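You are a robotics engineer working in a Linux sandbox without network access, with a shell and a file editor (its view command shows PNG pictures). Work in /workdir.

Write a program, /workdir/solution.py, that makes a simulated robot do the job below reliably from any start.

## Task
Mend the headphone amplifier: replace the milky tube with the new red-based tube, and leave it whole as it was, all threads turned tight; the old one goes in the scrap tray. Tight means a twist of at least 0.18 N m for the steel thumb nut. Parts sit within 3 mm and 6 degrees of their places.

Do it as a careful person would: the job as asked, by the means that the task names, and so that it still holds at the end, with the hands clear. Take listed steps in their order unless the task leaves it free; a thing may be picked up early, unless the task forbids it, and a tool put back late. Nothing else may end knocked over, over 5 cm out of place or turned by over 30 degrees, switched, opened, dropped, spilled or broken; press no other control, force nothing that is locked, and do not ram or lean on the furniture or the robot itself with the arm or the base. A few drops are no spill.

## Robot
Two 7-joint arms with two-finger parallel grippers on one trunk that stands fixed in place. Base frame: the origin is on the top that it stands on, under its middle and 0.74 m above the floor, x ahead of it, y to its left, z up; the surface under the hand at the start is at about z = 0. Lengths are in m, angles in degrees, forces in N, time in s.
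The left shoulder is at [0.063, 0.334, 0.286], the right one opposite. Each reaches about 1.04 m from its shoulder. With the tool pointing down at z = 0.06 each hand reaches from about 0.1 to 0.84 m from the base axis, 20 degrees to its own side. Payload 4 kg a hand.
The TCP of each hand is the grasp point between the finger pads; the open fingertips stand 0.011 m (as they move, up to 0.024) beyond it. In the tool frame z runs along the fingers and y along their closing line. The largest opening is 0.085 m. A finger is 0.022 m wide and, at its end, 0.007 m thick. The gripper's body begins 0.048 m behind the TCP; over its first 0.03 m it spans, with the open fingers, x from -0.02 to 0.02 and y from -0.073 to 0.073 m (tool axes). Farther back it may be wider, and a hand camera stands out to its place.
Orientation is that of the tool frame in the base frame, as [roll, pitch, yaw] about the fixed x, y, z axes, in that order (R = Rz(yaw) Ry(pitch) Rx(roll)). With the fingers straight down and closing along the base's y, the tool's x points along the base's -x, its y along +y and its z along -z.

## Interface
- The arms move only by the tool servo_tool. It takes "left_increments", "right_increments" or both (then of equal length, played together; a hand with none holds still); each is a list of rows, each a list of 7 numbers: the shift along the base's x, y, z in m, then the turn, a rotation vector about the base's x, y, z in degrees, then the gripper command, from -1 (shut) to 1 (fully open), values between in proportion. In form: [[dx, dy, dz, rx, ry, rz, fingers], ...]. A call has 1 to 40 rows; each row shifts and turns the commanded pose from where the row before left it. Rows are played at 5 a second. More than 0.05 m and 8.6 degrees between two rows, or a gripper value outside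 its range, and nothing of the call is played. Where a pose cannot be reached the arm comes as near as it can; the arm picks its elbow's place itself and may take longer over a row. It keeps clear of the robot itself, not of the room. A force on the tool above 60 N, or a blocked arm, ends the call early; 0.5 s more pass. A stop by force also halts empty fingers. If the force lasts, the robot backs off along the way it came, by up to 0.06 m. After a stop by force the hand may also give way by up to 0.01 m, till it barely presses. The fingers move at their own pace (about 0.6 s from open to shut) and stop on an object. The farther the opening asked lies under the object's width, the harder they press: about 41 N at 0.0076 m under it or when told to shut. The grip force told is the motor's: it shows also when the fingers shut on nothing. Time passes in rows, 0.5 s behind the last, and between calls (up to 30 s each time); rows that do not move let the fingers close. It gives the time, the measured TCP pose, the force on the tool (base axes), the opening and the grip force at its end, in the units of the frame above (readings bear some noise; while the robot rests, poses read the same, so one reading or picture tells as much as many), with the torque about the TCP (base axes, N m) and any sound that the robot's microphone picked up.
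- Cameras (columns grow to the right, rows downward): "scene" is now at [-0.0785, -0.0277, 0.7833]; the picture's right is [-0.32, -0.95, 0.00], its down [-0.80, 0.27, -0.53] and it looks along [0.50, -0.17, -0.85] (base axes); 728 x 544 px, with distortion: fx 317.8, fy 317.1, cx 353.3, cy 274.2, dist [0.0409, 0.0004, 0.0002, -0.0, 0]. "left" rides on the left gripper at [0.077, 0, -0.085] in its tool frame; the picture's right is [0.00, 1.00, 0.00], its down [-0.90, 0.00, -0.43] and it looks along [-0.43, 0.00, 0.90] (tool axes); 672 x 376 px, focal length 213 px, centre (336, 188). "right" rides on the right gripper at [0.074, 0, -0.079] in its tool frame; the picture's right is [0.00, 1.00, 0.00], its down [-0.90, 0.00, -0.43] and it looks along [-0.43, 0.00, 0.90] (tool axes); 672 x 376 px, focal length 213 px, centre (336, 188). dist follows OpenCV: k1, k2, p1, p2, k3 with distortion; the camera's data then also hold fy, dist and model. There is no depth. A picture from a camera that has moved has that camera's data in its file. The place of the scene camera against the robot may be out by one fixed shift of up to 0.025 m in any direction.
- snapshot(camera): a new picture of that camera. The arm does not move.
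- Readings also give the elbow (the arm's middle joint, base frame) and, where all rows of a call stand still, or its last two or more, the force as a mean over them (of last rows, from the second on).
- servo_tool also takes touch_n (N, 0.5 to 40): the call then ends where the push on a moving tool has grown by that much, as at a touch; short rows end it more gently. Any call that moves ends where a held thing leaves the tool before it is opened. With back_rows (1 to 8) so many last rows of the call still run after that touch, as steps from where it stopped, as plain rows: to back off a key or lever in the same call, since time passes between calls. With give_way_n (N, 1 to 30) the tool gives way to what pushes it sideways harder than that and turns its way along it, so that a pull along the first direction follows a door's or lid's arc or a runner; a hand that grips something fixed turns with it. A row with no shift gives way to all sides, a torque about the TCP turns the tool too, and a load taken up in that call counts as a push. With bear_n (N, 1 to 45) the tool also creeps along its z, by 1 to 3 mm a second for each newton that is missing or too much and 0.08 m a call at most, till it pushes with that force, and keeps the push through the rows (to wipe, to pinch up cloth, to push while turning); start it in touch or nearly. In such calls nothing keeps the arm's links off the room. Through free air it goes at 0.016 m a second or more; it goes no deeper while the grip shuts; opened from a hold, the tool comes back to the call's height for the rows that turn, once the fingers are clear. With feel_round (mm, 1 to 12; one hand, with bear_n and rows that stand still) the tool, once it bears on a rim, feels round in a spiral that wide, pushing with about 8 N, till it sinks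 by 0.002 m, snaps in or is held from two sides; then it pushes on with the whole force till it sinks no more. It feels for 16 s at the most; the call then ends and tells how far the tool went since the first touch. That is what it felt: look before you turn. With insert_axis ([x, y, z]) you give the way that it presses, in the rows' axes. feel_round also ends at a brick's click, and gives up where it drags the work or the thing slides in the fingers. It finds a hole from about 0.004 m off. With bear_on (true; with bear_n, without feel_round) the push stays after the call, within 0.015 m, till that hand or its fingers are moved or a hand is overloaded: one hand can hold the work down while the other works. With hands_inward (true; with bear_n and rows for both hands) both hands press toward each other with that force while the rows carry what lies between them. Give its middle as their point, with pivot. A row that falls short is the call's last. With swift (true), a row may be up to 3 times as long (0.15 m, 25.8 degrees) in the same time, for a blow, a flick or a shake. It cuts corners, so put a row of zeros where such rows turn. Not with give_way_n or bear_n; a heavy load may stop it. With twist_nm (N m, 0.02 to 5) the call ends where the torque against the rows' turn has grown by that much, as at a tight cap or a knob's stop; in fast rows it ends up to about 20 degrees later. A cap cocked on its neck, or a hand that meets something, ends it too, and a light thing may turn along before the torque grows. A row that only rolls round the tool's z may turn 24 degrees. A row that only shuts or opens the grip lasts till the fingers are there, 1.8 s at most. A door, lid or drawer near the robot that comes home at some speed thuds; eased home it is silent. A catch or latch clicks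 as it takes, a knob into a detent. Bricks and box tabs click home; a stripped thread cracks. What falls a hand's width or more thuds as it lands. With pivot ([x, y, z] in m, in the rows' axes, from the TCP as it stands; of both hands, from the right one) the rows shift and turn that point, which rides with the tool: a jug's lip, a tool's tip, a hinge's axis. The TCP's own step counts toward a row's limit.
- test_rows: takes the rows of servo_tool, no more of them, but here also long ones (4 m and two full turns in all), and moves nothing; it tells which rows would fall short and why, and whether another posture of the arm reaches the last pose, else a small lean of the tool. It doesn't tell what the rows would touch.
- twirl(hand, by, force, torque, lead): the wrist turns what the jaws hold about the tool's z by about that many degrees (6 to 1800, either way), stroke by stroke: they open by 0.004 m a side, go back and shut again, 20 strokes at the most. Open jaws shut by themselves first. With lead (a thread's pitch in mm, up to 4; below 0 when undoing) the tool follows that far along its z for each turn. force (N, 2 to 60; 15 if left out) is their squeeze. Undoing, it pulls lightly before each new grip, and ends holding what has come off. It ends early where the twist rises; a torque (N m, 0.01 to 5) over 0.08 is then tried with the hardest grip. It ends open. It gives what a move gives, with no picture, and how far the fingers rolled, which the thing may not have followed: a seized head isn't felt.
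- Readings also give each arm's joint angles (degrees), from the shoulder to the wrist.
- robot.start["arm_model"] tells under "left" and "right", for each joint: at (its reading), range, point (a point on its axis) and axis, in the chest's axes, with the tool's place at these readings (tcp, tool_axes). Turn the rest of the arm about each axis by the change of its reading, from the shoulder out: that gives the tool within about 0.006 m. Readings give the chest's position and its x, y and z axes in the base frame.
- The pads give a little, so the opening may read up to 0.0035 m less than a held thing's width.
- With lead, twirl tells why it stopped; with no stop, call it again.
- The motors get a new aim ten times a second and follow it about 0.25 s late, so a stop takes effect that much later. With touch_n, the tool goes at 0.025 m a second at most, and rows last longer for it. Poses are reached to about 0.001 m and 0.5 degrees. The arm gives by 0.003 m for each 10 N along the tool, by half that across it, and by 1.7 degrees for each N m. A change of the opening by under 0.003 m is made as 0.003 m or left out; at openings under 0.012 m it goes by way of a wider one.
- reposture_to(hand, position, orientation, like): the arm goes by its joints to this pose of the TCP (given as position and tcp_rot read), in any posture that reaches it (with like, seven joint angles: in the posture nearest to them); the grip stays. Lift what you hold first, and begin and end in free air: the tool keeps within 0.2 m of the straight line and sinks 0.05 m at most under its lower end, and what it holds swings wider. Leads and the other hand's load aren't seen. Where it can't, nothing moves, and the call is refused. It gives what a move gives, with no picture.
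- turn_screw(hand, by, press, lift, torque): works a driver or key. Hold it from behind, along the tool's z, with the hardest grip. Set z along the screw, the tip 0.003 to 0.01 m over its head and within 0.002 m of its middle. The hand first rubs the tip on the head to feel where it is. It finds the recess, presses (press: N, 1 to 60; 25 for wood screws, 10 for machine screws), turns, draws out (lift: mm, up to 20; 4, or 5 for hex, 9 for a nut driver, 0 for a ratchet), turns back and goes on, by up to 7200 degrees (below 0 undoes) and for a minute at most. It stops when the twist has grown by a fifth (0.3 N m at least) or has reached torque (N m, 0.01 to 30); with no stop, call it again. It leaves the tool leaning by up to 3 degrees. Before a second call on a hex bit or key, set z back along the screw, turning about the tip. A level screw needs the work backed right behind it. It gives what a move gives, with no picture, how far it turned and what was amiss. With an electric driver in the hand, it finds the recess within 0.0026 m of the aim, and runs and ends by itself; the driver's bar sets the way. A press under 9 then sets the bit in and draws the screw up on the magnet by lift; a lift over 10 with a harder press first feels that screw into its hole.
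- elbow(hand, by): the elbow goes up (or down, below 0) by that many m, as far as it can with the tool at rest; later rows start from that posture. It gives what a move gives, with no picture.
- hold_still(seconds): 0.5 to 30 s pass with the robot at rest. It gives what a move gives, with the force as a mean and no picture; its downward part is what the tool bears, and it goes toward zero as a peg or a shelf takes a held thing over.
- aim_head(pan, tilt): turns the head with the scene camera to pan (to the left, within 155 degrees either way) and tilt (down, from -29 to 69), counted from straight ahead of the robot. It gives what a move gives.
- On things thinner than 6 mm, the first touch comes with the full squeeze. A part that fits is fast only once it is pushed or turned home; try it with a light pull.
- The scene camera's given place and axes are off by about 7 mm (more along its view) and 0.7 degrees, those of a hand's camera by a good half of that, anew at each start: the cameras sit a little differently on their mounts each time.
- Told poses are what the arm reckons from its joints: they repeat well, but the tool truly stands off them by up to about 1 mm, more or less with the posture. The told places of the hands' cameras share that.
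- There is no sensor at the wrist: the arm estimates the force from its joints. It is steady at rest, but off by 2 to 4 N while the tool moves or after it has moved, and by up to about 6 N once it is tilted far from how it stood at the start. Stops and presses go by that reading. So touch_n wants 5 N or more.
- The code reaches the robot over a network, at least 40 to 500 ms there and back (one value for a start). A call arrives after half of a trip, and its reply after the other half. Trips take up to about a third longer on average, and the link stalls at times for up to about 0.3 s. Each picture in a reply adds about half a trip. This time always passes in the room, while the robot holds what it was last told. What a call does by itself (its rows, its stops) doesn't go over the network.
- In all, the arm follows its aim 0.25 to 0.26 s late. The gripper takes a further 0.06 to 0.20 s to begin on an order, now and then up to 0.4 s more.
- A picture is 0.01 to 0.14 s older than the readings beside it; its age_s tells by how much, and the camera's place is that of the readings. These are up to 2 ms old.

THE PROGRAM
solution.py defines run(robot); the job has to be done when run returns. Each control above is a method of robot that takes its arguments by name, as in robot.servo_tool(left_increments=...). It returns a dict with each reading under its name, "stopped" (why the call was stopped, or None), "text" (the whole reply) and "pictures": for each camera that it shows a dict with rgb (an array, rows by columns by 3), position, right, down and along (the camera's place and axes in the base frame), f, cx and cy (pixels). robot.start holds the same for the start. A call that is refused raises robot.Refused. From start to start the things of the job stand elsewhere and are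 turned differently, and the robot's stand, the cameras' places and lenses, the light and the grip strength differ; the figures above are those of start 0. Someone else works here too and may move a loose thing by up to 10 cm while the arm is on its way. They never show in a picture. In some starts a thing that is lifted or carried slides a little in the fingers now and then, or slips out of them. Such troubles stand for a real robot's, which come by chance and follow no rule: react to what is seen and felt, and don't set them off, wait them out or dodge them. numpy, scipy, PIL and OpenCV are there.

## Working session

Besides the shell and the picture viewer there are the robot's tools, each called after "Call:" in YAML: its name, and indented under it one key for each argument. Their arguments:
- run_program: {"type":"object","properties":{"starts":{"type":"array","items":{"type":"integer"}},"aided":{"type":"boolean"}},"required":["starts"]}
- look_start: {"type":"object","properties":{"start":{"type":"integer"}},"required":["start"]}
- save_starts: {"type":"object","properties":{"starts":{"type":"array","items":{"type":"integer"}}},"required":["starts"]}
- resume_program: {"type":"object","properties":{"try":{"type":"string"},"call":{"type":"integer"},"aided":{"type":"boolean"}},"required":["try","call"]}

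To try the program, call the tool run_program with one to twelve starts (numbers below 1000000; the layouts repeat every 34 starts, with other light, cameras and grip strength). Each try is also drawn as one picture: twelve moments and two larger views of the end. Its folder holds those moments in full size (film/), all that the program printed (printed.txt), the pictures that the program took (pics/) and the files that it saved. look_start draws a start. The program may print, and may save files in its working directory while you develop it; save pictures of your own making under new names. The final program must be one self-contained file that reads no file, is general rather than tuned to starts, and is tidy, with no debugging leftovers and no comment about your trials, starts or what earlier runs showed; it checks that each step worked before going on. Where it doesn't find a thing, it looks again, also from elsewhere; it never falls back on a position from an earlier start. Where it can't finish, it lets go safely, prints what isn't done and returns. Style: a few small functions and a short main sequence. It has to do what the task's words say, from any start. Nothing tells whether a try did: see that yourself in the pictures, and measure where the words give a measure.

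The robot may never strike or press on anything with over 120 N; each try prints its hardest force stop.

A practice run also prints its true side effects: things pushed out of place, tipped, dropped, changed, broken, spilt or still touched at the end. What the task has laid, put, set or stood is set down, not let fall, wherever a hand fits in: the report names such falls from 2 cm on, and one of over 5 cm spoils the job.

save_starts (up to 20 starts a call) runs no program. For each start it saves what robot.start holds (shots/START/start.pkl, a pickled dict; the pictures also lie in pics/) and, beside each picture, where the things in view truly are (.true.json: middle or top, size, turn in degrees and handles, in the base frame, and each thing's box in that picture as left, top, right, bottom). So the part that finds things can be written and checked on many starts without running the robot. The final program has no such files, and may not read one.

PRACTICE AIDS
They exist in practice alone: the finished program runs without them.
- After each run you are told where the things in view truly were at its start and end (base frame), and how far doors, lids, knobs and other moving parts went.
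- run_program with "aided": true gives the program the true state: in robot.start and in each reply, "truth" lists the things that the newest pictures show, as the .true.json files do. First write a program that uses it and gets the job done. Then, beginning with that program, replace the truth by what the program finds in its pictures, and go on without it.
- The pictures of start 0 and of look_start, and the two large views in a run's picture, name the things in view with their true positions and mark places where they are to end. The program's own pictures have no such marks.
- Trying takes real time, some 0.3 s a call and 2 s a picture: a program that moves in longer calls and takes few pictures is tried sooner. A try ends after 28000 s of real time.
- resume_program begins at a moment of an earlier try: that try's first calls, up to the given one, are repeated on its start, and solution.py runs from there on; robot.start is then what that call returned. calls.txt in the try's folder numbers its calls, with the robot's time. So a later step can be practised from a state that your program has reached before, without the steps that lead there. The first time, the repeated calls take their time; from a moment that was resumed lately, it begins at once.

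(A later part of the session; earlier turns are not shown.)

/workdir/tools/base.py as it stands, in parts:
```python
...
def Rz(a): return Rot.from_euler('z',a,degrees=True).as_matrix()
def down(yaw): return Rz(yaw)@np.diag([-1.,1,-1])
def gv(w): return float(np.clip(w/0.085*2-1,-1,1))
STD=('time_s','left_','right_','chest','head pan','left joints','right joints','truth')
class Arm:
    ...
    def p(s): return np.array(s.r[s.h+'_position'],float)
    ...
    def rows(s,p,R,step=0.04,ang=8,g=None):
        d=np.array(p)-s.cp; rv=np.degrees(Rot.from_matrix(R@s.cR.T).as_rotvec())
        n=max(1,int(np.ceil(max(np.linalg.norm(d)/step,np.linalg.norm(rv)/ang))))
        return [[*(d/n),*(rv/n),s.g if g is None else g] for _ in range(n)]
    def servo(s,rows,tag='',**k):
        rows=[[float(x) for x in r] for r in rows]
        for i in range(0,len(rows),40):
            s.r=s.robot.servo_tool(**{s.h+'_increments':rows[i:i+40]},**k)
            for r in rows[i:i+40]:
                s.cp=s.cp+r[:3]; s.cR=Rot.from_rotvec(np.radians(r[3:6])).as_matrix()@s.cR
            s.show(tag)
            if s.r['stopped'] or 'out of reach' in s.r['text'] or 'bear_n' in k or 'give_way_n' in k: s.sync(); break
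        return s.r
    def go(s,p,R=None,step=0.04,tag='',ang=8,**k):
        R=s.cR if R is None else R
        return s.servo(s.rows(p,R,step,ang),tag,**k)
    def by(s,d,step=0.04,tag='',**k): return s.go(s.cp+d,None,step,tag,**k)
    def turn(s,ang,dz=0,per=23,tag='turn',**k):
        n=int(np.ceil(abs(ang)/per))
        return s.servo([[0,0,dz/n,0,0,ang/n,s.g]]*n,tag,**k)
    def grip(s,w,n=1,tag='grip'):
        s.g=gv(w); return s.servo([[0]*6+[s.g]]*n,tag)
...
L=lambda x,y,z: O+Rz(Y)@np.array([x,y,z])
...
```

```bash
cd /workdir && cut -c1-520 runs/018_start0/printed.txt | sed 's/stopped in row . (left hand): the force on the tool changed by as much as was asked.*/TOUCH/'
```

```text
   start 286.9 [ 82.2 170.5 220.1] F [-1.4  0.8 -0.3] Tz -0.11 w 0.026 q7 82.7 [0.187, -0.191, 0.202] 40.0 0 [0.194, 0.209] ['taken']
   touch (0.002, 0) 297.1 [ 73.8  -0.4 184.8] F [-0.2  1.3  1.7] Tz 0.02 w 0.026 q7 -30.8 [0.314, -0.077, 0.167] -165.0 1 [0.159, 0.174] ["TOUCH
   felt 305.6 [ 72.    0.6 182.5] F [-0.2  0.3  0.3] Tz -0.04 w 0.026 q7 -31.2 [0.314, -0.078, 0.164] -164.0 0 [0.157, 0.172] ['the left tool went since the first touch: [0.0007, -0.0018, -0.0023]', 'stopped in row 3 (left hand): it sank and bears again, or is held from two sides; the commanded pose is now the measured one']
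   touch (-0.002, 0) 312.9 [ 71.1  -0.1 184.6] F [ 0.5  1.5 -0.3] Tz 0.01 w 0.026 q7 -32.1 [0.315, -0.079, 0.167] -163.0 0 [0.159, 0.174] ["TOUCH
   felt 323.6 [ 74.1   2.  181.6] F [-1.2  2.5  0.2] Tz 0.09 w 0.0256 q7 -32.2 [0.312, -0.078, 0.164] -160.0 0 [0.157, 0.172] ['the left tool went since the first touch: [-0.0038, 0.001, -0.0027]', 'stopped in row 3 (left hand): it sank and bears again, or is held from two sides; the commanded pose is now the measured one']
   touch (0, -0.001) 328.4 [ 71.8  -0.9 183.7] F [0.  2.7 1.3] Tz 0.0 w 0.0256 q7 -32.6 [0.316, -0.077, 0.167] -160.0 1 [0.159, 0.174] ["TOUCH
   felt 333.9 [ 69.5  -3.  178.2] F [-0.3  0.4  0.9] Tz 0.1 w 0.0256 q7 -32.0 [0.319, -0.078, 0.162] -158.0 5 [0.153, 0.171] ['the left tool went since the first touch: [0.0029, -0.0002, -0.0054]', 'stopped in row 3 (left hand): it sank and bears again, or is held from two sides; the commanded pose is now the measured one']
   touch (0, 0.003) 341.3 [ 71.6   2.9 182.7] F [-1.5  1.5  1.2] Tz 0.06 w 0.0256 q7 -33.8 [0.313, -0.08, 0.166] -158.0 5 [0.158, 0.175] ["TOUCH
   felt 350.6 [ 75.5   1.6 180.1] F [0.9 1.1 0. ] Tz 0.03 w 0.0248 q7 -34.2 [0.31, -0.077, 0.164] -150.0 0 [0.157, 0.172] ['the left tool went since the first touch: [-0.0022, 0.0036, -0.0026]', 'stopped in row 3 (left hand): it sank and bears again, or is held from two sides; the commanded pose is now the measured one']
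   touch (0, 0) 355.4 [ 71.8   0.2 182.1] F [ 0.2  1.3 -0.2] Tz -0.02 w 0.0248 q7 -34.6 [0.314, -0.079, 0.167] -150.0 0 [0.159, 0.174] ["TOUCH
   felt 366.1 [ 66.    0.4 177.7] F [-0.7  2.1  0.2] Tz -0.08 w 0.0248 q7 -36.4 [0.317, -0.083, 0.162] -149.0 2 [0.154, 0.17] ['the left tool went since the first touch: [0.0041, -0.0041, -0.0044]', 'stopped in row 3 (left hand): it sank and bears again, or is held from two sides; the commanded pose is now the measured one']
   stroke 0 369.3 [ 68.9   3.1 178.8] F [-9.1  3.7  1.9] Tz 0.17 w 0.0252 q7 66.9 [0.316, -0.082, 0.163] 31.0 2 [0.155, 0.171] []
   pull 370.5 [ 65.3   0.1 183.1] F [ 0.3  1.3 -0.5] Tz 0.0 w 0.0252 q7 66.8 [0.321, -0.082, 0.167] 32.0 2 [0.159, 0.175] []
   stroke 1 380.6 [ 68.9   3.  178.8] F [-10.3   4.9   4.6] Tz 0.01 w 0.0252 q7 67.2 [0.312, -0.083, 0.162] -149.0 19 [0.15, 0.175] []
   stroke 2 390.1 [ 69.2   3.7 177.6] F [-10.6   5.1   4.9] Tz -0.02 w 0.0248 q7 67.0 [0.316, -0.082, 0.163] 31.0 10 [0.153, 0.173] []
   stroke 3 399.7 [ 68.9   3.3 176.2] F [-10.8   5.9   4.3] Tz 0.02 w 0.0248 q7 66.8 [0.316, -0.082, 0.163] -149.0 4 [0.154, 0.171] []
   stroke 4 409.0 [ 69.4   3.9 175.3] F [-11.    4.5   3.7] Tz -0.05 w 0.0252 q7 66.5 [0.316, -0.082, 0.163] 30.0 1 [0.155, 0.17] []
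   stroke 5 418.5 [ 69.2   4.3 175.9] F [-10.1   5.1   5.6] Tz 0.0 w 0.0248 q7 66.2 [0.317, -0.082, 0.163] -149.0 1 [0.155, 0.17] []
   stroke 6 428.2 [ 68.9   3.5 175.1] F [-8.4  4.4  5.5] Tz 0.02 w 0.0248 q7 66.4 [0.316, -0.082, 0.163] 32.0 1 [0.155, 0.17] []
   stroke 7 438.0 [ 69.1   4.  175.5] F [-7.4  4.3  8.6] Tz 0.03 w 0.0252 q7 66.3 [0.318, -0.082, 0.162] -146.0 6 [0.153, 0.171] []
   stroke 8 447.7 [ 69.9   5.9 175.3] F [-9.8  2.9 12. ] Tz 0.12 w 0.0248 q7 66.1 [0.316, -0.082, 0.164] 30.0 5 [0.155, 0.173] []
   stroke 9 457.8 [ 68.7   3.6 175. ] F [-7.6  3.7 11.2] Tz 0.04 w 0.0252 q7 66.2 [0.317, -0.082, 0.163] -147.0 2 [0.155, 0.171] []
   stroke 10 467.1 [ 68.9   4.3 175.4] F [-8.5  4.9 11.1] Tz -0.07 w 0.0248 q7 66.3 [0.315, -0.083, 0.162] 32.0 4 [0.154, 0.171] []
   stroke 11 477.0 [ 69.4   5.4 175. ] F [-11.1   5.2  13.3] Tz 0.04 w 0.0248 q7 66.5 [0.317, -0.082, 0.163] -149.0 2 [0.155, 0.171] []
   stroke 12 486.8 [ 68.7   4.3 175.1] F [-9.3  5.3 16.4] Tz 0.01 w 0.0248 q7 66.6 [0.317, -0.082, 0.163] 31.0 1 [0.155, 0.17] []
   stroke 13 496.4 [ 68.4   4.  175.3] F [-9.1  6.6 17.8] Tz 0.01 w 0.0248 q7 66.6 [0.317, -0.083, 0.162] -148.0 2 [0.154, 0.17] []
   stroke 14 505.4 [ 69.2   4.9 175.2] F [-10.3   5.4  18.4] Tz 0.09 w 0.0248 q7 66.6 [0.317, -0.083, 0.163] 32.0 1 [0.155, 0.17] []
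   stroke 15 515.2 [ 69.6   6.1 175. ] F [-12.    5.1  19. ] Tz 0.15 w 0.0248 q7 66.7 [0.314, -0.083, 0.163] -149.0 1 [0.155, 0.17] []
   more 523.1 [ 65.4  -0.6 174.6] F [-4.6  6.  18.6] Tz 0.12 w 0.0252 q7 -31.8 [0.314, -0.084, 0.162] -152.0 3 [0.154, 0.17] []
   more 524.3 [ 64.8  -1.  174.6] F [-4.1  6.7 17.9] Tz 0.17 w 0.0252 q7 -28.7 [0.314, -0.083, 0.162] -156.0 3 [0.154, 0.171] []
   more 525.5 [ 64.6  -0.8 174.7] F [-3.5  3.8 17.5] Tz 0.1 w 0.0252 q7 -25.2 [0.314, -0.083, 0.162] -160.0 3 [0.154, 0.171] []
   more 526.7 [ 64.3  -0.2 174.8] F [-2.6  4.3 18.3] Tz 0.12 w 0.0252 q7 -21.6 [0.314, -0.083, 0.162] -164.0 3 [0.154, 0.171] []
   more 527.9 [ 64.3   0.4 174.8] F [-3.8  4.1 17.5] Tz 0.09 w 0.0252 q7 -18.3 [0.314, -0.083, 0.162] -168.0 3 [0.154, 0.171] []
   more 529.1 [ 64.3   0.7 174.5] F [-5.3  2.8 17.9] Tz 0.07 w 0.0252 q7 -14.8 [0.314, -0.083, 0.162] -172.0 3 [0.154, 0.171] []
   more 530.3 [ 64.3   1.3 174.5] F [-3.8  2.  18.1] Tz 0.05 w 0.0252 q7 -11.7 [0.313, -0.083, 0.162] -176.0 3 [0.154, 0.171] []
   more 531.5 [ 64.2   1.8 174.8] F [-4.1  2.4 18.1] Tz 0.15 w 0.0252 q7 -8.3 [0.313, -0.083, 0.162] 180.0 3 [0.154, 0.171] []
   more 532.7 [ 64.3   2.5 174.8] F [-7.6  0.2 18.4] Tz 0.18 w 0.0252 q7 -4.5 [0.312, -0.083, 0.162] 176.0 3 [0.154, 0.171] []
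   more 533.9 [ 65.    2.9 174.7] F [-5.5  1.7 17.4] Tz 0.2 w 0.0252 q7 -1.1 [0.312, -0.083, 0.162] 172.0 3 [0.154, 0.171] []
   open 535.9 [ 65.    2.9 174.8] F [0.5 2.4 0.2] Tz 0.04 w 0.04 q7 -1.2 [0.311, -0.084, 0.16] 172.0 16 [0.148, 0.172] []
```

```bash
cd /workdir && cat tools/base.py > solution.py && cat >> solution.py <<'E'
def run(robot):
    a=Arm(robot,'left',gv(0.018))
    sh=a.show; a.show=lambda t='':None
    def nut(tag):
        r=robot.snapshot(camera='left'); n=[t for t in r['truth'] if 'nut' in t['name']]
        n=min(n,key=lambda t:np.linalg.norm(np.array(t['centre'])-a.p)) if n else {}
        print('  ',tag,a.r['time_s'],(Rz(-135)@(a.p-O)*1000).round(1),'F',a.F,'Tz',a.r['left_ft_torque'][2],'w',a.w,'q7',a.r['left_joint angles'][6],n.get('centre'),n.get('yaw'),n.get('tilt'),n.get('foot_top_z'),[l[:70] for l in a.r['text'].split('\n') if not l.startswith(STD)])
    def fine(p,n=3):
        for k in range(n):
            e=(p-a.p)*[1,1,0]
            if np.linalg.norm(e)<0.0003: break
            a.by(e)
    a.go(a.cp*[1,1,0]+[0,0,0.195]);a.go(L(0.072,0,0.195),down(195)); a.go(L(0.072,0,0.188))
    ok=[]
    for dx in np.arange(-1.2,1.3,0.6):
      for dy in np.arange(-0.6,2.5,0.6):
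        a.go(L(0.072+dx/1000,dy/1000,0.188)); p0=Rz(-135)@(a.p-O)*1000
        a.go(L(0.072+dx/1000,dy/1000,0.180),step=0.004); p=Rz(-135)@(a.p-O)*1000
        print('peck',round(dx,1),round(dy,1),p0.round(1),p.round(1),a.F)
        if p[2]<183.6: ok.append(p)
        a.by([0,0,0.008])
    c=np.mean(ok,0)/1000; print(c); nut('mapped')
    for k in range(8):
        a.go(L(c[0],c[1],0.187)); fine(L(c[0],c[1],0)); a.by([0,0,-0.008],step=0.004); nut('try')
        if a.p[2]<0.1836: break
    else: return
    for k in range(16):
        a.turn(-180,dz=-0.0005,twist_nm=0.4); nut(f'stroke {k}')
        if a.r['stopped']: break
        if k==0: a.by([0,0,0.007]); nut('pull'); a.by([0,0,-0.0035])
        a.grip(0.04); a.turn(180); a.grip(0.018)
    for k in range(10):
        a.turn(-4); nut('more')
    a.grip(0.04); nut('open')
E
```

```text
(no output)
```

Call:
resume_program:
  try: "runs/017_start0"
  call: 153
  aided: true

```text
start 0: the program ran to its end; ended at 475 s after 162 calls; force stops 0; side effects: none; picture: runs/019_start0/film.png
truly, at the start (base frame, m): tube shield middle [0.366, -0.129, 0.097], turned 135.0 degrees; tube cage middle [0.366, -0.129, 0.105], turned 135.0 degrees; output tube middle [0.395, -0.159, 0.096], turned 135.0 degrees; output tube middle [0.336, -0.1, 0.096], turned 135.0 degrees; red-based tube middle [0.315, 0.068, 0.014], turned -23.0 degrees; steel thumb nut middle [0.416, -0.18, 0.158], turned 135.0 degrees; steel thumb nut middle [0.315, -0.078, 0.158], turned 135.0 degrees; scrap top [0.525, -0.278, 0.014], turned 135.0 degrees; headphone amplifier middle [0.343, -0.152, 0.085], turned 135.0 degrees; blue tape carton middle [0.279, -0.583, 0.009], turned 132.0 degrees; scrap tray middle [0.525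, -0.278, 0.023], turned 135.0 degrees; red tape carton middle [0.389, -0.7, 0.009], turned 139.0 degrees; black project board middle [0.311, -0.184, 0.011], turned 135.0 degrees
truly, at the end (base frame, m): tube shield middle [0.364, -0.129, 0.097], turned 136.0 degrees; retainer bar middle [0.364, -0.129, 0.142], turned 135.0 degrees; tube cage middle [0.364, -0.129, 0.105], turned 135.0 degrees; output tube middle [0.395, -0.158, 0.096], turned 135.0 degrees; output tube middle [0.335, -0.099, 0.096], turned 135.0 degrees; red-based tube middle [0.315, 0.068, 0.014], turned -23.0 degrees; steel thumb nut middle [0.281, -0.271, 0.018], turned -135.0 degrees; steel thumb nut middle [0.314, -0.078, 0.161], turned -84.0 degrees; scrap top [0.526, -0.278, 0.014], turned 135.0 degrees; headphone amplifier middle [0.343, -0.152, 0.085], turned 135.0 degrees; black project board middle [0.311, -0.184, 0.011], turned 135.0 degrees; scrap tray middle [0.526, -0.278, 0.023], turned 135.0 degrees; blue tape carton middle [0.279, -0.583, 0.009], turned 132.0 degrees; red tape carton middle [0.389, -0.7, 0.009], turned 139.0 degrees
72.5   1.5 182. ] F [-1.8  0.6  0.1] Tz 0.06 w 0.0252 q7 73.6 [0.314, -0.079, 0.167] 31.0 5 [0.158, 0.175] []
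   stroke 1 405.6 [ 73.2   2.2 178.3] F [-4.8  2.6  0.7] Tz -0.14 w 0.0248 q7 73.3 [0.314, -0.078, 0.164] -150.0 0 [0.156, 0.171] []
   stroke 2 414.9 [ 73.3   2.1 177.2] F [-6.6  2.5  0.7] Tz 0.07 w 0.0248 q7 72.9 [0.314, -0.078, 0.163] 30.0 0 [0.156, 0.171] []
   stroke 3 424.6 [ 73.1   1.7 176.7] F [-4.9  2.   0.4] Tz -0.04 w 0.0248 q7 72.8 [0.314, -0.078, 0.163] -151.0 0 [0.155, 0.17] []
   stroke 4 433.8 [ 72.8   1.6 175.6] F [-6.1  2.6  2.1] Tz 0.07 w 0.0248 q7 72.6 [0.314, -0.078, 0.162] 29.0 0 [0.155, 0.17] []
   stroke 5 443.8 [ 72.5   1.2 175.1] F [-3.8  4.4  0.4] Tz 0.01 w 0.0248 q7 72.6 [0.314, -0.078, 0.162] -151.0 0 [0.154, 0.169] []
   stroke 6 453.3 [ 73.    2.  175.2] F [-4.3  4.   3.3] Tz -0.09 w 0.0248 q7 72.2 [0.314, -0.078, 0.161] 30.0 0 [0.154, 0.169] []
   stroke 7 461.2 [ 71.9   1.3 174.9] F [0.6 1.3 0.5] Tz -0.22 w 0.0248 q7 12.2 [0.314, -0.078, 0.161] -45.0 0 [0.154, 0.169] ['stopped in row 4 (left hand): the torque grew by the amount asked; the']
   more 462.4 [ 71.9   1.3 174.9] F [-0.4  1.3 -0.1] Tz -0.14 w 0.0248 q7 15.2 [0.314, -0.078, 0.161] -48.0 0 [0.154, 0.169] []
   more 463.6 [ 71.9   1.3 174.8] F [-0.3  1.8  0.8] Tz -0.12 w 0.0248 q7 18.7 [0.314, -0.078, 0.161] -52.0 0 [0.154, 0.169] []
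   more 464.8 [ 71.9   1.5 174.8] F [-0.1  1.1  0.3] Tz -0.16 w 0.0248 q7 22.0 [0.314, -0.078, 0.161] -56.0 0 [0.154, 0.169] []
   more 466.0 [ 71.9   1.5 174.8] F [-0.8  0.8  1.1] Tz -0.1 w 0.0248 q7 25.5 [0.314, -0.078, 0.161] -60.0 0 [0.154, 0.169] []
   more 467.2 [ 72.    1.6 174.8] F [-0.2  1.1 -1.7] Tz -0.17 w 0.0248 q7 29.1 [0.314, -0.078, 0.161] -64.0 0 [0.154, 0.169] []
   more 468.4 [ 72.1   1.6 174.8] F [-0.2  1.1  0.4] Tz -0.06 w 0.0248 q7 32.4 [0.314, -0.078, 0.161] -68.0 0 [0.154, 0.169] []
   more 469.6 [ 72.1   1.6 174.8] F [-0.9  1.4 -0.6] Tz -0.01 w 0.0248 q7 35.6 [0.314, -0.078, 0.161] -72.0 0 [0.154, 0.169] []
   more 470.8 [ 72.1   1.6 174.8] F [-0.5  1.1  0.6] Tz 0.02 w 0.0248 q7 39.1 [0.314, -0.078, 0.161] -76.0 0 [0.154, 0.169] []
   more 472.0 [ 72.1   1.7 174.8] F [-0.5  0.5 -0.1] Tz -0.05 w 0.0248 q7 42.5 [0.314, -0.078, 0.161] -80.0 0 [0.154, 0.169] []
   more 473.2 [ 72.1   1.7 174.8] F [-1.2  1.5 -0.5] Tz 0.0 w 0.0248 q7 46.2 [0.314, -0.078, 0.161] -84.0 0 [0.154, 0.169] []
   open 475.0 [ 72.2   1.8 174.7] F [-0.9  1.6 -0.7] Tz -0.08 w 0.04 q7 46.2 [0.314, -0.078, 0.161] -84.0 0 [0.154, 0.169] []
```

```bash
cd /workdir && cut -c1-220 runs/019_start0/printed.txt | head -52
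```

```text
peck -1.2 -0.6 [ 70.9  -0.4 187.7] [ 71.3  -0.2 182.6] [-3.   4.3  7.2]
peck -1.2 0.0 [ 71.3  -0.1 187.8] [ 71.4  -0.3 182.7] [-1.6  3.2  6.8]
peck -1.2 0.6 [ 71.1   1.1 187.9] [ 71.6   0.1 182.6] [-3.1  4.6  6.1]
peck -1.2 1.2 [ 71.1   1.1 187.6] [ 71.6   0.5 182.8] [-1.9  3.8  7.1]
peck -1.2 1.8 [ 71.1   1.8 186.9] [ 71.4   1.1 182.7] [-1.9  4.   7.3]
peck -1.2 2.4 [ 70.8   2.5 186.8] [ 71.5   2.1 182.6] [-2.1  2.2  9.1]
peck -0.6 -0.6 [ 71.4  -0.6 187.6] [ 71.1  -0.6 184.7] [-2.5  2.8 11.6]
peck -0.6 0.0 [ 71.1  -0.6 186.6] [ 70.7   0.  184.8] [-0.2  2.1 11.5]
peck -0.6 0.6 [ 71.6   0.6 186.6] [ 71.3   1.  182.8] [-1.6  2.6  9.2]
peck -0.6 1.2 [ 71.1   0.8 186.5] [ 71.2   1.1 182.6] [-1.7  3.1  8.6]
peck -0.6 1.8 [ 71.1   1.1 186.5] [ 71.3   1.7 182.6] [-2.4  3.2  8.4]
peck -0.6 2.4 [ 71.3   1.6 186.6] [ 71.1   1.8 182.5] [-1.   3.3  7.2]
peck 0.0 -0.6 [ 71.8  -1.1 186.2] [ 71.3  -1.1 184.5] [-2.5  2.9 11.9]
peck 0.0 0.0 [ 71.9  -0.8 185.9] [ 71.3  -0.1 182.2] [-2.5  0.8  7.8]
peck 0.0 0.6 [ 72.3   0.5 185.8] [ 71.5   0.2 182.2] [-1.8  0.6  8.3]
peck 0.0 1.2 [ 71.8   0.2 186. ] [ 71.8   0.3 182.1] [-1.5  2.8  7.9]
peck 0.0 1.8 [ 72.2   1.9 185.7] [ 71.6   1.5 181.9] [-0.8  1.6  8.1]
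peck 0.0 2.4 [ 71.8   1.3 185.5] [ 71.6   1.6 181.7] [-0.9  4.6  7.8]
peck 0.6 -0.6 [ 73.   -0.6 185.6] [ 72.1  -1.1 183.9] [-1.5  2.5 11.5]
peck 0.6 0.0 [ 72.8  -0.8 185.8] [ 71.9  -0.1 181.4] [-1.3  1.4  8. ]
peck 0.6 0.6 [ 71.8   0.  185.2] [ 72.5   0.2 181.4] [-1.2  1.4  8.5]
peck 0.6 1.2 [ 72.2   0.2 185.3] [ 72.3   0.7 181.4] [-2.5  2.3  8.1]
peck 0.6 1.8 [ 73.1   1.1 185.1] [ 72.4   1.  181.4] [-1.5  3.3  8.5]
peck 0.6 2.4 [ 72.4   2.3 185.5] [ 72.3   1.3 181.2] [-2.5  2.4  8. ]
peck 1.2 -0.6 [ 73.2  -0.6 184.8] [ 73.4  -1.4 183. ] [-2.7  1.9 11.7]
peck 1.2 0.0 [ 72.8  -0.6 184.9] [ 72.8   0.1 180.9] [-2.   0.3  7.8]
peck 1.2 0.6 [ 73.1  -0.  185.4] [ 72.8   0.2 180.8] [-1.9  1.5  9.7]
peck 1.2 1.2 [ 73.3   0.6 184.3] [ 73.    0.3 180.7] [-1.1  1.9  7.8]
peck 1.2 1.8 [ 73.5   1.8 184.4] [ 72.9   1.2 180.6] [-2.2  1.9  8.2]
peck 1.2 2.4 [ 73.3   1.3 184.7] [ 72.8   1.8 180.7] [-0.9  2.5  8.4]
[0.072  0.0007 0.1819]
   mapped 386.0 [ 73.    2.1 184.9] F [-0.3  2.  -1.1] Tz -0.2 w 0.0248 q7 -30.8 [0.313, -0.079, 0.168] -150.0 1 [0.161, 0.176] []
   try 391.2 [ 71.5   0.2 182.7] F [-1.1  2.5 14.6] Tz -0.06 w 0.0248 q7 -30.5 [0.315, -0.078, 0.167] -150.0 1 [0.159, 0.174] []
   stroke 0 394.9 [ 71.6   4.5 182. ] F [-3.9 -0.9 12.3] Tz 0.05 w 0.0252 q7 73.4 [0.312, -0.081, 0.166] 31.0 5 [0.157, 0.175] []
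   pull 396.1 [ 72.5   1.5 182. ] F [-1.8  0.6  0.1] Tz 0.06 w 0.0252 q7 73.6 [0.314, -0.079, 0.167] 31.0 5 [0.158, 0.175] []
   stroke 1 405.6 [ 73.2   2.2 178.3] F [-4.8  2.6  0.7] Tz -0.14 w 0.0248 q7 73.3 [0.314, -0.078, 0.164] -150.0 0 [0.156, 0.171] []
   stroke 2 414.9 [ 73.3   2.1 177.2] F [-6.6  2.5  0.7] Tz 0.07 w 0.0248 q7 72.9 [0.314, -0.078, 0.163] 30.0 0 [0.156, 0.171] []
   stroke 3 424.6 [ 73.1   1.7 176.7] F [-4.9  2.   0.4] Tz -0.04 w 0.0248 q7 72.8 [0.314, -0.078, 0.163] -151.0 0 [0.155, 0.17] []
   stroke 4 433.8 [ 72.8   1.6 175.6] F [-6.1  2.6  2.1] Tz 0.07 w 0.0248 q7 72.6 [0.314, -0.078, 0.162] 29.0 0 [0.155, 0.17] []
   stroke 5 443.8 [ 72.5   1.2 175.1] F [-3.8  4.4  0.4] Tz 0.01 w 0.0248 q7 72.6 [0.314, -0.078, 0.162] -151.0 0 [0.154, 0.169] []
   stroke 6 453.3 [ 73.    2.  175.2] F [-4.3  4.   3.3] Tz -0.09 w 0.0248 q7 72.2 [0.314, -0.078, 0.161] 30.0 0 [0.154, 0.169] []
   stroke 7 461.2 [ 71.9   1.3 174.9] F [0.6 1.3 0.5] Tz -0.22 w 0.0248 q7 12.2 [0.314, -0.078, 0.161] -45.0 0 [0.154, 0.169] ['stopped in row 4 (left hand): the torque grew by the amount asked; the']
   more 462.4 [ 71.9   1.3 174.9] F [-0.4  1.3 -0.1] Tz -0.14 w 0.0248 q7 15.2 [0.314, -0.078, 0.161] -48.0 0 [0.154, 0.169] []
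   more 463.6 [ 71.9   1.3 174.8] F [-0.3  1.8  0.8] Tz -0.12 w 0.0248 q7 18.7 [0.314, -0.078, 0.161] -52.0 0 [0.154, 0.169] []
   more 464.8 [ 71.9   1.5 174.8] F [-0.1  1.1  0.3] Tz -0.16 w 0.0248 q7 22.0 [0.314, -0.078, 0.161] -56.0 0 [0.154, 0.169] []
   more 466.0 [ 71.9   1.5 174.8] F [-0.8  0.8  1.1] Tz -0.1 w 0.0248 q7 25.5 [0.314, -0.078, 0.161] -60.0 0 [0.154, 0.169] []
   more 467.2 [ 72.    1.6 174.8] F [-0.2  1.1 -1.7] Tz -0.17 w 0.0248 q7 29.1 [0.314, -0.078, 0.161] -64.0 0 [0.154, 0.169] []
   more 468.4 [ 72.1   1.6 174.8] F [-0.2  1.1  0.4] Tz -0.06 w 0.0248 q7 32.4 [0.314, -0.078, 0.161] -68.0 0 [0.154, 0.169] []
   more 469.6 [ 72.1   1.6 174.8] F [-0.9  1.4 -0.6] Tz -0.01 w 0.0248 q7 35.6 [0.314, -0.078, 0.161] -72.0 0 [0.154, 0.169] []
   more 470.8 [ 72.1   1.6 174.8] F [-0.5  1.1  0.6] Tz 0.02 w 0.0248 q7 39.1 [0.314, -0.078, 0.161] -76.0 0 [0.154, 0.169] []
   more 472.0 [ 72.1   1.7 174.8] F [-0.5  0.5 -0.1] Tz -0.05 w 0.0248 q7 42.5 [0.314, -0.078, 0.161] -80.0 0 [0.154, 0.169] []
   more 473.2 [ 72.1   1.7 174.8] F [-1.2  1.5 -0.5] Tz 0.0 w 0.0248 q7 46.2 [0.314, -0.078, 0.161] -84.0 0 [0.154, 0.169] []
```

```bash
cd /workdir && python3 - <<'E'
s=open('tools/base.py').read()
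s=s.replace("        rows=[[float(x) for x in r] for r in rows]\n","        rows=np.array(rows,float); c=np.cumsum(rows[:,:6],0); c=np.c_[c[:,:3].round(4),c[:,3:].round(1)]; rows[:,:6]=np.diff(c,axis=0,prepend=0); rows=rows.round(4).tolist()\n")
open('tools/base.py','w').write(s)
E
tail -2 runs/019_start0/calls.txt; cat tools/base.py > solution.py && cat >> solution.py <<'E'
def run(robot):
    a=Arm(robot,'left',gv(0.04))
    sh=a.show; a.show=lambda t='':None
    def nut(tag):
        r=robot.snapshot(camera='left'); n=[t for t in r['truth'] if 'nut' in t['name']]
        n=min(n,key=lambda t:np.linalg.norm(np.array(t['centre'])-a.p)) if n else {}
        print('  ',tag,a.r['time_s'],(Rz(-135)@(a.p-O)*1000).round(1),'ez',round((a.p-a.cp)[2]*1000,1),'F',a.F,'Tz',a.r['left_ft_torque'][2],'w',a.w,a.r['left_finger_force'],'q7',a.r['left_joint angles'][6],n.get('centre'),n.get('yaw'),n.get('tilt'),n.get('foot_top_z'),[l[:70] for l in a.r['text'].split('\n') if not l.startswith(STD)])
    a.go(L(0.0722,0.001,0.180)); a.turn(140); a.grip(0.018); nut('start')
    for k in range(7):
        if k<4:
            a.turn(-180,dz=-0.0005); nut(f'stroke {k}')
        else:
            for j in range(12):
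                a.turn(-15); nut(f'part {k} {j}')
        a.grip(0.04); nut('open'); a.turn(180); a.grip(0.018); nut('shut')
    a.grip(0)
    for j in range(12):
        a.turn(-5); nut(f'hard {j}')
    a.grip(0.04); nut('open')
E
```

```text
314 475.0 s servo_tool
315 475.2 s snapshot
```

Call:
resume_program:
  try: "runs/019_start0"
  call: 315
  aided: true

```text
start 0: the program ran to its end; ended at 608 s after 146 calls; force stops 0; side effects: none; picture: runs/020_start0/film.png
truly, at the start (base frame, m): tube shield middle [0.366, -0.129, 0.097], turned 135.0 degrees; tube cage middle [0.366, -0.129, 0.105], turned 135.0 degrees; output tube middle [0.395, -0.159, 0.096], turned 135.0 degrees; output tube middle [0.336, -0.1, 0.096], turned 135.0 degrees; red-based tube middle [0.315, 0.068, 0.014], turned -23.0 degrees; steel thumb nut middle [0.416, -0.18, 0.158], turned 135.0 degrees; steel thumb nut middle [0.315, -0.078, 0.158], turned 135.0 degrees; scrap top [0.525, -0.278, 0.014], turned 135.0 degrees; headphone amplifier middle [0.343, -0.152, 0.085], turned 135.0 degrees; blue tape carton middle [0.279, -0.583, 0.009], turned 132.0 degrees; scrap tray middle [0.525, -0.278, 0.023], turned 135.0 degrees; red tape carton middle [0.389, -0.7, 0.009], turned 139.0 degrees; black project board middle [0.311, -0.184, 0.011], turned 135.0 degrees
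truly, at the end (base frame, m): tube shield middle [0.365, -0.13, 0.097], turned 135.0 degrees; tube cage middle [0.365, -0.128, 0.105], turned 135.0 degrees; output tube middle [0.396, -0.159, 0.096], turned 135.0 degrees; output tube middle [0.337, -0.099, 0.096], turned 135.0 degrees; red-based tube middle [0.315, 0.068, 0.014], turned -23.0 degrees; steel thumb nut middle [0.281, -0.271, 0.018], turned -135.0 degrees; steel thumb nut middle [0.315, -0.078, 0.158], turned 110.0 degrees; scrap top [0.526, -0.279, 0.014], turned 135.0 degrees; headphone amplifier middle [0.343, -0.151, 0.085], turned 135.0 degrees; black project board middle [0.311, -0.185, 0.011], turned 135.0 degrees; scrap tray middle [0.526, -0.279, 0.023], turned 135.0 degrees; blue tape carton middle [0.279, -0.583, 0.009], turned 132.0 degrees; red tape carton middle [0.389, -0.7, 0.009], turned 139.0 degrees
 -2.6 F [-2.4  5.2 -0.1] Tz 0.3 w 0.0256 33.4 q7 116.4 [0.315, -0.078, 0.158] 111.0 0 [0.151, 0.166] []
   part 6 10 579.9 [ 71.4  -0.4 175.4] ez -2.6 F [0.5 3.7 0.4] Tz 0.07 w 0.0256 31.7 q7 126.8 [0.315, -0.078, 0.158] 111.0 0 [0.151, 0.166] []
   part 6 11 581.0 [ 71.7  -0.6 175.5] ez -2.5 F [1.6 2.9 1.4] Tz 0.2 w 0.0256 32.9 q7 136.4 [0.315, -0.078, 0.158] 111.0 0 [0.151, 0.166] []
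   open 583.4 [ 71.5   0.2 175.2] ez -2.8 F [-0.7  1.2 -0.8] Tz 0.06 w 0.0404 0.1 q7 137.0 [0.315, -0.078, 0.158] 111.0 0 [0.151, 0.166] []
   shut 587.9 [ 71.9  -0.5 175.3] ez -2.7 F [ 0.8  3.  -0.1] Tz -0.02 w 0.026 32.8 q7 31.0 [0.315, -0.078, 0.158] 111.0 0 [0.151, 0.166] []
   hard 0 590.5 [ 71.6  -0.4 174.9] ez -3.1 F [-0.3  3.  -0.8] Tz 0.18 w 0.026 40.5 q7 34.4 [0.315, -0.078, 0.158] 111.0 0 [0.151, 0.166] []
   hard 1 591.7 [ 71.3  -0.2 174.8] ez -3.2 F [2.9 2.  0.6] Tz 0.07 w 0.0256 40.3 q7 38.9 [0.315, -0.078, 0.158] 111.0 0 [0.151, 0.166] []
   hard 2 592.9 [ 71.7  -0.4 174.7] ez -3.3 F [2.1 4.3 0.8] Tz 0.01 w 0.0252 38.9 q7 43.1 [0.315, -0.078, 0.158] 111.0 0 [0.151, 0.166] []
   hard 3 594.3 [ 71.2   0.1 174.7] ez -3.3 F [ 2.9  0.9 -0.6] Tz 0.24 w 0.0252 38.0 q7 47.0 [0.315, -0.078, 0.158] 111.0 0 [0.151, 0.166] []
   hard 4 595.5 [ 71.7  -0.3 174.7] ez -3.3 F [2.4 2.  0.1] Tz 0.43 w 0.0256 39.0 q7 50.6 [0.315, -0.078, 0.158] 111.0 0 [0.151, 0.166] []
   hard 5 596.7 [ 71.2   0.4 174.7] ez -3.3 F [ 3.   0.6 -1.1] Tz 0.33 w 0.0256 40.1 q7 55.8 [0.315, -0.078, 0.158] 110.0 0 [0.151, 0.166] []
   hard 6 598.0 [ 71.5   0.1 174.7] ez -3.3 F [-0.2  3.  -1. ] Tz 0.27 w 0.026 40.1 q7 59.9 [0.315, -0.078, 0.158] 110.0 0 [0.151, 0.166] []
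   hard 7 600.0 [ 71.2   0.6 174.6] ez -3.4 F [ 0.6  1.6 -0.6] Tz 0.18 w 0.0256 40.0 q7 64.4 [0.315, -0.078, 0.158] 110.0 0 [0.151, 0.166] []
   hard 8 601.9 [ 71.6  -0.1 175.1] ez -2.9 F [-0.5  4.   0.4] Tz -0.03 w 0.0256 39.1 q7 69.1 [0.315, -0.078, 0.158] 111.0 0 [0.151, 0.166] []
   hard 9 603.1 [ 71.2   0.8 174.9] ez -3.1 F [0.1 2.5 0.1] Tz 0.19 w 0.0248 38.1 q7 72.7 [0.315, -0.078, 0.158] 111.0 0 [0.151, 0.166] []
   hard 10 604.4 [ 71.3   0.5 174.9] ez -3.1 F [-0.1  1.5 -0.8] Tz 0.42 w 0.0256 38.7 q7 77.4 [0.315, -0.078, 0.158] 110.0 0 [0.151, 0.166] []
   hard 11 605.6 [ 71.5   0.4 174.8] ez -3.2 F [-0.6  1.1  0. ] Tz 0.22 w 0.0256 40.0 q7 81.9 [0.315, -0.078, 0.158] 110.0 0 [0.151, 0.166] []
   open 607.9 [ 71.6   0.4 175.7] ez -2.3 F [-0.8  1.3 -0.3] Tz 0.0 w 0.0404 0.0 q7 82.3 [0.315, -0.078, 0.158] 110.0 0 [0.151, 0.166] []
```

```bash
cd /workdir && cut -c1-190 runs/020_start0/printed.txt | head -62
```

```text
   start 484.8 [ 71.8   1.  177.4] ez -2.6 F [-0.2  0.9 -0.4] Tz -0.08 w 0.0256 32.6 q7 23.9 [0.314, -0.078, 0.16] 170.0 0 [0.153, 0.168] []
   stroke 0 488.0 [ 71.9  -0.1 177.1] ez -2.4 F [-4.2  3.9 -1.1] Tz 0.03 w 0.0256 31.7 q7 136.8 [0.315, -0.078, 0.16] -11.0 0 [0.152, 0.167] []
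   open 489.4 [ 71.3   0.6 177.2] ez -2.3 F [-0.1  0.8 -0.3] Tz -0.03 w 0.0404 0.0 q7 137.0 [0.315, -0.078, 0.16] -11.0 0 [0.152, 0.167] []
   shut 493.9 [ 71.3   0.1 177.5] ez -2.0 F [-0.4  2.6  0.3] Tz 0.04 w 0.0256 31.9 q7 30.0 [0.315, -0.078, 0.16] -11.0 0 [0.152, 0.167] []
   stroke 1 497.1 [ 72.1  -0.4 176.9] ez -2.1 F [-2.   5.3 -0.3] Tz -0.07 w 0.0256 31.7 q7 136.9 [0.315, -0.078, 0.159] 167.0 0 [0.152, 0.167] []
   open 499.4 [ 72.   -0.4 177. ] ez -2.0 F [-0.2  1.8  0.1] Tz -0.06 w 0.0404 0.0 q7 137.2 [0.315, -0.078, 0.159] 167.0 0 [0.152, 0.167] []
   shut 503.9 [ 71.6  -0.1 176.5] ez -2.5 F [-0.1  3.9  0.6] Tz -0.05 w 0.0256 31.7 q7 30.0 [0.315, -0.078, 0.159] 167.0 0 [0.152, 0.167] []
   stroke 2 507.1 [ 71.4  -0.6 176.1] ez -2.4 F [-4.8  2.8  0.7] Tz 0.09 w 0.0256 31.3 q7 137.3 [0.315, -0.078, 0.159] -15.0 0 [0.151, 0.166] []
   open 508.5 [ 71.1   0.4 176.1] ez -2.4 F [-0.6  0.1  0.4] Tz -0.01 w 0.0404 0.1 q7 136.9 [0.315, -0.078, 0.159] -15.0 0 [0.151, 0.166] []
   shut 513.1 [ 71.2  -0.5 176.1] ez -2.4 F [2.5 2.8 0.2] Tz 0.04 w 0.0252 31.8 q7 30.2 [0.315, -0.078, 0.159] -16.0 0 [0.151, 0.166] []
   stroke 3 516.4 [ 71.5  -0.8 175.9] ez -2.1 F [-0.5  4.7 -0.8] Tz 0.45 w 0.0256 31.7 q7 136.2 [0.316, -0.078, 0.158] 166.0 0 [0.151, 0.166] []
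   open 517.9 [ 71.    0.3 175.8] ez -2.2 F [-1.5  1.3  0.9] Tz -0.01 w 0.0404 0.2 q7 136.9 [0.316, -0.078, 0.158] 165.0 0 [0.151, 0.166] []
   shut 522.2 [ 71.6  -0.4 175.6] ez -2.4 F [2.8 2.7 0.2] Tz -0.05 w 0.0256 31.6 q7 30.3 [0.315, -0.078, 0.158] 165.0 0 [0.151, 0.166] []
   part 4 0 523.4 [ 71.9  -0.8 175. ] ez -3.0 F [0.7 2.1 0.8] Tz 0.21 w 0.026 33.0 q7 39.0 [0.315, -0.078, 0.158] 161.0 0 [0.151, 0.166] []
   part 4 1 524.7 [ 71.6  -0.4 175. ] ez -3.0 F [1.  4.1 1. ] Tz 0.04 w 0.026 33.3 q7 47.6 [0.315, -0.078, 0.158] 149.0 0 [0.151, 0.166] []
   part 4 2 525.9 [ 71.2   0.8 175.2] ez -2.8 F [1.2 0.7 1.3] Tz 0.11 w 0.0252 30.9 q7 56.3 [0.315, -0.078, 0.158] 145.0 0 [0.151, 0.166] []
   part 4 3 527.1 [ 71.5   0.9 175.1] ez -2.9 F [-0.1  2.3  0.4] Tz 0.13 w 0.026 33.2 q7 64.7 [0.315, -0.078, 0.158] 145.0 0 [0.151, 0.166] []
   part 4 4 528.4 [ 71.8   0.8 175.3] ez -2.7 F [-1.4  1.8 -0.8] Tz 0.15 w 0.0252 31.1 q7 74.0 [0.315, -0.078, 0.158] 144.0 0 [0.151, 0.166] []
   part 4 5 529.6 [ 72.    0.6 175.2] ez -2.8 F [-1.9  0.9  1.6] Tz 0.19 w 0.026 33.8 q7 82.3 [0.315, -0.078, 0.158] 144.0 0 [0.151, 0.166] []
   part 4 6 531.0 [ 72.1   0.4 175.3] ez -2.7 F [-1.5  1.4  0.7] Tz 0.02 w 0.0252 31.4 q7 91.4 [0.315, -0.078, 0.158] 144.0 0 [0.151, 0.166] []
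   part 4 7 532.2 [ 72.1   0.1 175.3] ez -2.7 F [-1.6  3.8  0.7] Tz 0.19 w 0.026 33.4 q7 99.6 [0.315, -0.078, 0.158] 144.0 0 [0.151, 0.166] []
   part 4 8 533.6 [ 72.3  -0.1 175.2] ez -2.8 F [-0.2  5.1  1. ] Tz 0.15 w 0.0252 31.3 q7 108.0 [0.315, -0.078, 0.158] 144.0 0 [0.151, 0.166] []
   part 4 9 534.8 [ 72.1  -0.3 175.3] ez -2.7 F [0.1 5.1 0.1] Tz 0.21 w 0.026 33.1 q7 116.3 [0.315, -0.078, 0.158] 144.0 0 [0.151, 0.166] []
   part 4 10 536.0 [ 71.6  -0.4 175.3] ez -2.7 F [-0.2  2.8  1. ] Tz 0.14 w 0.0252 31.0 q7 125.9 [0.315, -0.078, 0.158] 144.0 0 [0.151, 0.166] []
   part 4 11 537.1 [ 71.6  -0.5 175.2] ez -2.8 F [ 0.3  4.1 -1.1] Tz 0.3 w 0.026 33.4 q7 136.6 [0.315, -0.078, 0.158] 144.0 0 [0.151, 0.166] []
   open 538.5 [ 71.5   0.5 175.6] ez -2.4 F [-0.7  2.3  1. ] Tz 0.06 w 0.0404 0.0 q7 137.1 [0.315, -0.078, 0.158] 144.0 0 [0.151, 0.166] []
   shut 543.5 [ 71.5  -0.6 175.8] ez -2.2 F [0.7 2.3 0.5] Tz -0.16 w 0.026 32.6 q7 30.6 [0.315, -0.078, 0.158] 144.0 0 [0.151, 0.166] []
   part 5 0 544.8 [ 71.5  -0.1 174.8] ez -3.2 F [ 3.   2.5 -0.5] Tz -0.04 w 0.0252 30.1 q7 39.0 [0.315, -0.078, 0.158] 143.0 0 [0.151, 0.166] []
   part 5 1 546.0 [ 71.7  -0.  174.9] ez -3.1 F [ 0.8  3.1 -0.4] Tz 0.07 w 0.0252 30.2 q7 47.6 [0.315, -0.078, 0.158] 132.0 0 [0.151, 0.166] []
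   part 5 2 547.2 [ 71.3   0.5 174.8] ez -3.2 F [0.5 1.9 0. ] Tz 0.12 w 0.026 32.2 q7 56.3 [0.315, -0.078, 0.158] 128.0 0 [0.151, 0.166] []
   part 5 3 549.2 [ 71.5   0.9 175.1] ez -2.9 F [-0.4 -2.2  0.7] Tz -0.08 w 0.0256 30.8 q7 65.4 [0.315, -0.078, 0.158] 125.0 0 [0.151, 0.166] []
   part 5 4 550.5 [ 71.8  -1.4 175. ] ez -3.0 F [0.7 2.2 0. ] Tz 0.14 w 0.0256 32.0 q7 74.1 [0.315, -0.078, 0.158] 125.0 0 [0.151, 0.166] []
   part 5 5 551.7 [ 72.4   1.  174.9] ez -3.1 F [-2.8  0.9  0.1] Tz -0.03 w 0.0256 30.6 q7 83.6 [0.315, -0.078, 0.158] 125.0 0 [0.151, 0.166] []
   part 5 6 553.0 [ 70.9  -1.3 175.3] ez -2.7 F [2.  2.  0.1] Tz 0.1 w 0.0256 31.4 q7 91.5 [0.315, -0.078, 0.158] 125.0 0 [0.151, 0.166] []
   part 5 7 554.2 [ 72.7   0.1 175.2] ez -2.8 F [-2.4  4.2  0.1] Tz 0.05 w 0.0256 31.2 q7 100.1 [0.315, -0.078, 0.158] 125.0 0 [0.151, 0.166] []
   part 5 8 555.4 [ 71.1  -0.8 175.3] ez -2.7 F [ 1.   0.3 -0.6] Tz 0.14 w 0.0256 32.2 q7 108.0 [0.315, -0.078, 0.158] 125.0 0 [0.151, 0.166] []
   part 5 9 556.6 [ 73.2  -0.1 175.3] ez -2.7 F [-2.7  3.3 -1. ] Tz -0.1 w 0.0256 30.5 q7 117.4 [0.315, -0.078, 0.158] 125.0 0 [0.151, 0.166] []
   part 5 10 557.8 [ 71.3  -0.5 175.5] ez -2.5 F [-0.5 -0.2 -0.6] Tz 0.25 w 0.0256 32.2 q7 126.2 [0.315, -0.078, 0.158] 125.0 0 [0.151, 0.166] []
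   part 5 11 559.0 [ 72.8  -1.  175.3] ez -2.7 F [-0.5  2.9  0.4] Tz -0.05 w 0.0256 30.6 q7 137.3 [0.315, -0.078, 0.158] 125.0 0 [0.151, 0.166] []
   open 561.2 [ 72.    0.3 175. ] ez -3.0 F [-0.5  1.1  0.1] Tz 0.09 w 0.04 0.0 q7 137.0 [0.315, -0.078, 0.158] 125.0 0 [0.151, 0.166] []
   shut 565.7 [ 71.4  -0.3 175.7] ez -2.3 F [1.9 2.3 0.1] Tz -0.08 w 0.0256 32.1 q7 30.7 [0.315, -0.078, 0.158] 125.0 0 [0.151, 0.166] []
   part 6 0 566.9 [ 72.   -0.6 174.9] ez -3.1 F [2.  3.6 1.6] Tz 0.23 w 0.0256 33.3 q7 38.5 [0.315, -0.078, 0.158] 125.0 0 [0.151, 0.166] []
   part 6 1 568.1 [ 71.3   0.4 174.8] ez -3.2 F [ 2.9  1.2 -0.3] Tz 0.04 w 0.026 33.0 q7 47.8 [0.315, -0.078, 0.158] 119.0 0 [0.151, 0.166] []
   part 6 2 570.0 [ 71.6   0.6 174.8] ez -3.2 F [ 0.6  1.5 -0.7] Tz 0.16 w 0.0252 31.1 q7 55.9 [0.315, -0.078, 0.158] 119.0 0 [0.151, 0.166] []
   part 6 3 571.3 [ 71.8   0.1 174.9] ez -3.1 F [-0.1  4.1  0.3] Tz 0.17 w 0.0256 33.2 q7 65.5 [0.315, -0.078, 0.158] 111.0 0 [0.151, 0.166] []
   part 6 4 572.5 [ 71.7   0.8 175. ] ez -3.0 F [-2.7  1.5  0.3] Tz 0.07 w 0.0256 32.1 q7 74.1 [0.315, -0.078, 0.158] 111.0 0 [0.151, 0.166] []
   part 6 5 573.7 [ 72.1   0.9 175.1] ez -2.9 F [-5.1  4.2 -0.5] Tz 0.28 w 0.0256 33.0 q7 82.5 [0.315, -0.078, 0.158] 111.0 0 [0.151, 0.166] []
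   part 6 6 574.9 [ 71.6  -0.6 175.1] ez -2.9 F [0.  3.8 0.3] Tz 0.05 w 0.0252 31.8 q7 91.7 [0.315, -0.078, 0.158] 111.0 0 [0.151, 0.166] []
   part 6 7 576.2 [ 72.6   0.4 175.2] ez -2.8 F [-3.2  4.9  0.3] Tz 0.22 w 0.0256 33.0 q7 99.6 [0.315, -0.078, 0.158] 111.0 0 [0.151, 0.166] []
   part 6 8 577.4 [ 71.6  -0.3 175.3] ez -2.7 F [ 0.4  3.4 -0.4] Tz 0.07 w 0.0256 31.8 q7 108.2 [0.315, -0.078, 0.158] 111.0 0 [0.151, 0.166] []
   part 6 9 578.6 [ 72.6  -0.2 175.4] ez -2.6 F [-2.4  5.2 -0.1] Tz 0.3 w 0.0256 33.4 q7 116.4 [0.315, -0.078, 0.158] 111.0 0 [0.151, 0.166] []
   part 6 10 579.9 [ 71.4  -0.4 175.4] ez -2.6 F [0.5 3.7 0.4] Tz 0.07 w 0.0256 31.7 q7 126.8 [0.315, -0.078, 0.158] 111.0 0 [0.151, 0.166] []
   part 6 11 581.0 [ 71.7  -0.6 175.5] ez -2.5 F [1.6 2.9 1.4] Tz 0.2 w 0.0256 32.9 q7 136.4 [0.315, -0.078, 0.158] 111.0 0 [0.151, 0.166] []
   open 583.4 [ 71.5   0.2 175.2] ez -2.8 F [-0.7  1.2 -0.8] Tz 0.06 w 0.0404 0.1 q7 137.0 [0.315, -0.078, 0.158] 111.0 0 [0.151, 0.166] []
   shut 587.9 [ 71.9  -0.5 175.3] ez -2.7 F [ 0.8  3.  -0.1] Tz -0.02 w 0.026 32.8 q7 31.0 [0.315, -0.078, 0.158] 111.0 0 [0.151, 0.166] []
   hard 0 590.5 [ 71.6  -0.4 174.9] ez -3.1 F [-0.3  3.  -0.8] Tz 0.18 w 0.026 40.5 q7 34.4 [0.315, -0.078, 0.158] 111.0 0 [0.151, 0.166] []
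   hard 1 591.7 [ 71.3  -0.2 174.8] ez -3.2 F [2.9 2.  0.6] Tz 0.07 w 0.0256 40.3 q7 38.9 [0.315, -0.078, 0.158] 111.0 0 [0.151, 0.166] []
   hard 2 592.9 [ 71.7  -0.4 174.7] ez -3.3 F [2.1 4.3 0.8] Tz 0.01 w 0.0252 38.9 q7 43.1 [0.315, -0.078, 0.158] 111.0 0 [0.151, 0.166] []
   hard 3 594.3 [ 71.2   0.1 174.7] ez -3.3 F [ 2.9  0.9 -0.6] Tz 0.24 w 0.0252 38.0 q7 47.0 [0.315, -0.078, 0.158] 111.0 0 [0.151, 0.166] []
   hard 4 595.5 [ 71.7  -0.3 174.7] ez -3.3 F [2.4 2.  0.1] Tz 0.43 w 0.0256 39.0 q7 50.6 [0.315, -0.078, 0.158] 111.0 0 [0.151, 0.166] []
   hard 5 596.7 [ 71.2   0.4 174.7] ez -3.3 F [ 3.   0.6 -1.1] Tz 0.33 w 0.0256 40.1 q7 55.8 [0.315, -0.078, 0.158] 110.0 0 [0.151, 0.166] []
   hard 6 598.0 [ 71.5   0.1 174.7] ez -3.3 F [-0.2  3.  -1. ] Tz 0.27 w 0.026 40.1 q7 59.9 [0.315, -0.078, 0.158] 110.0 0 [0.151, 0.166] []
```

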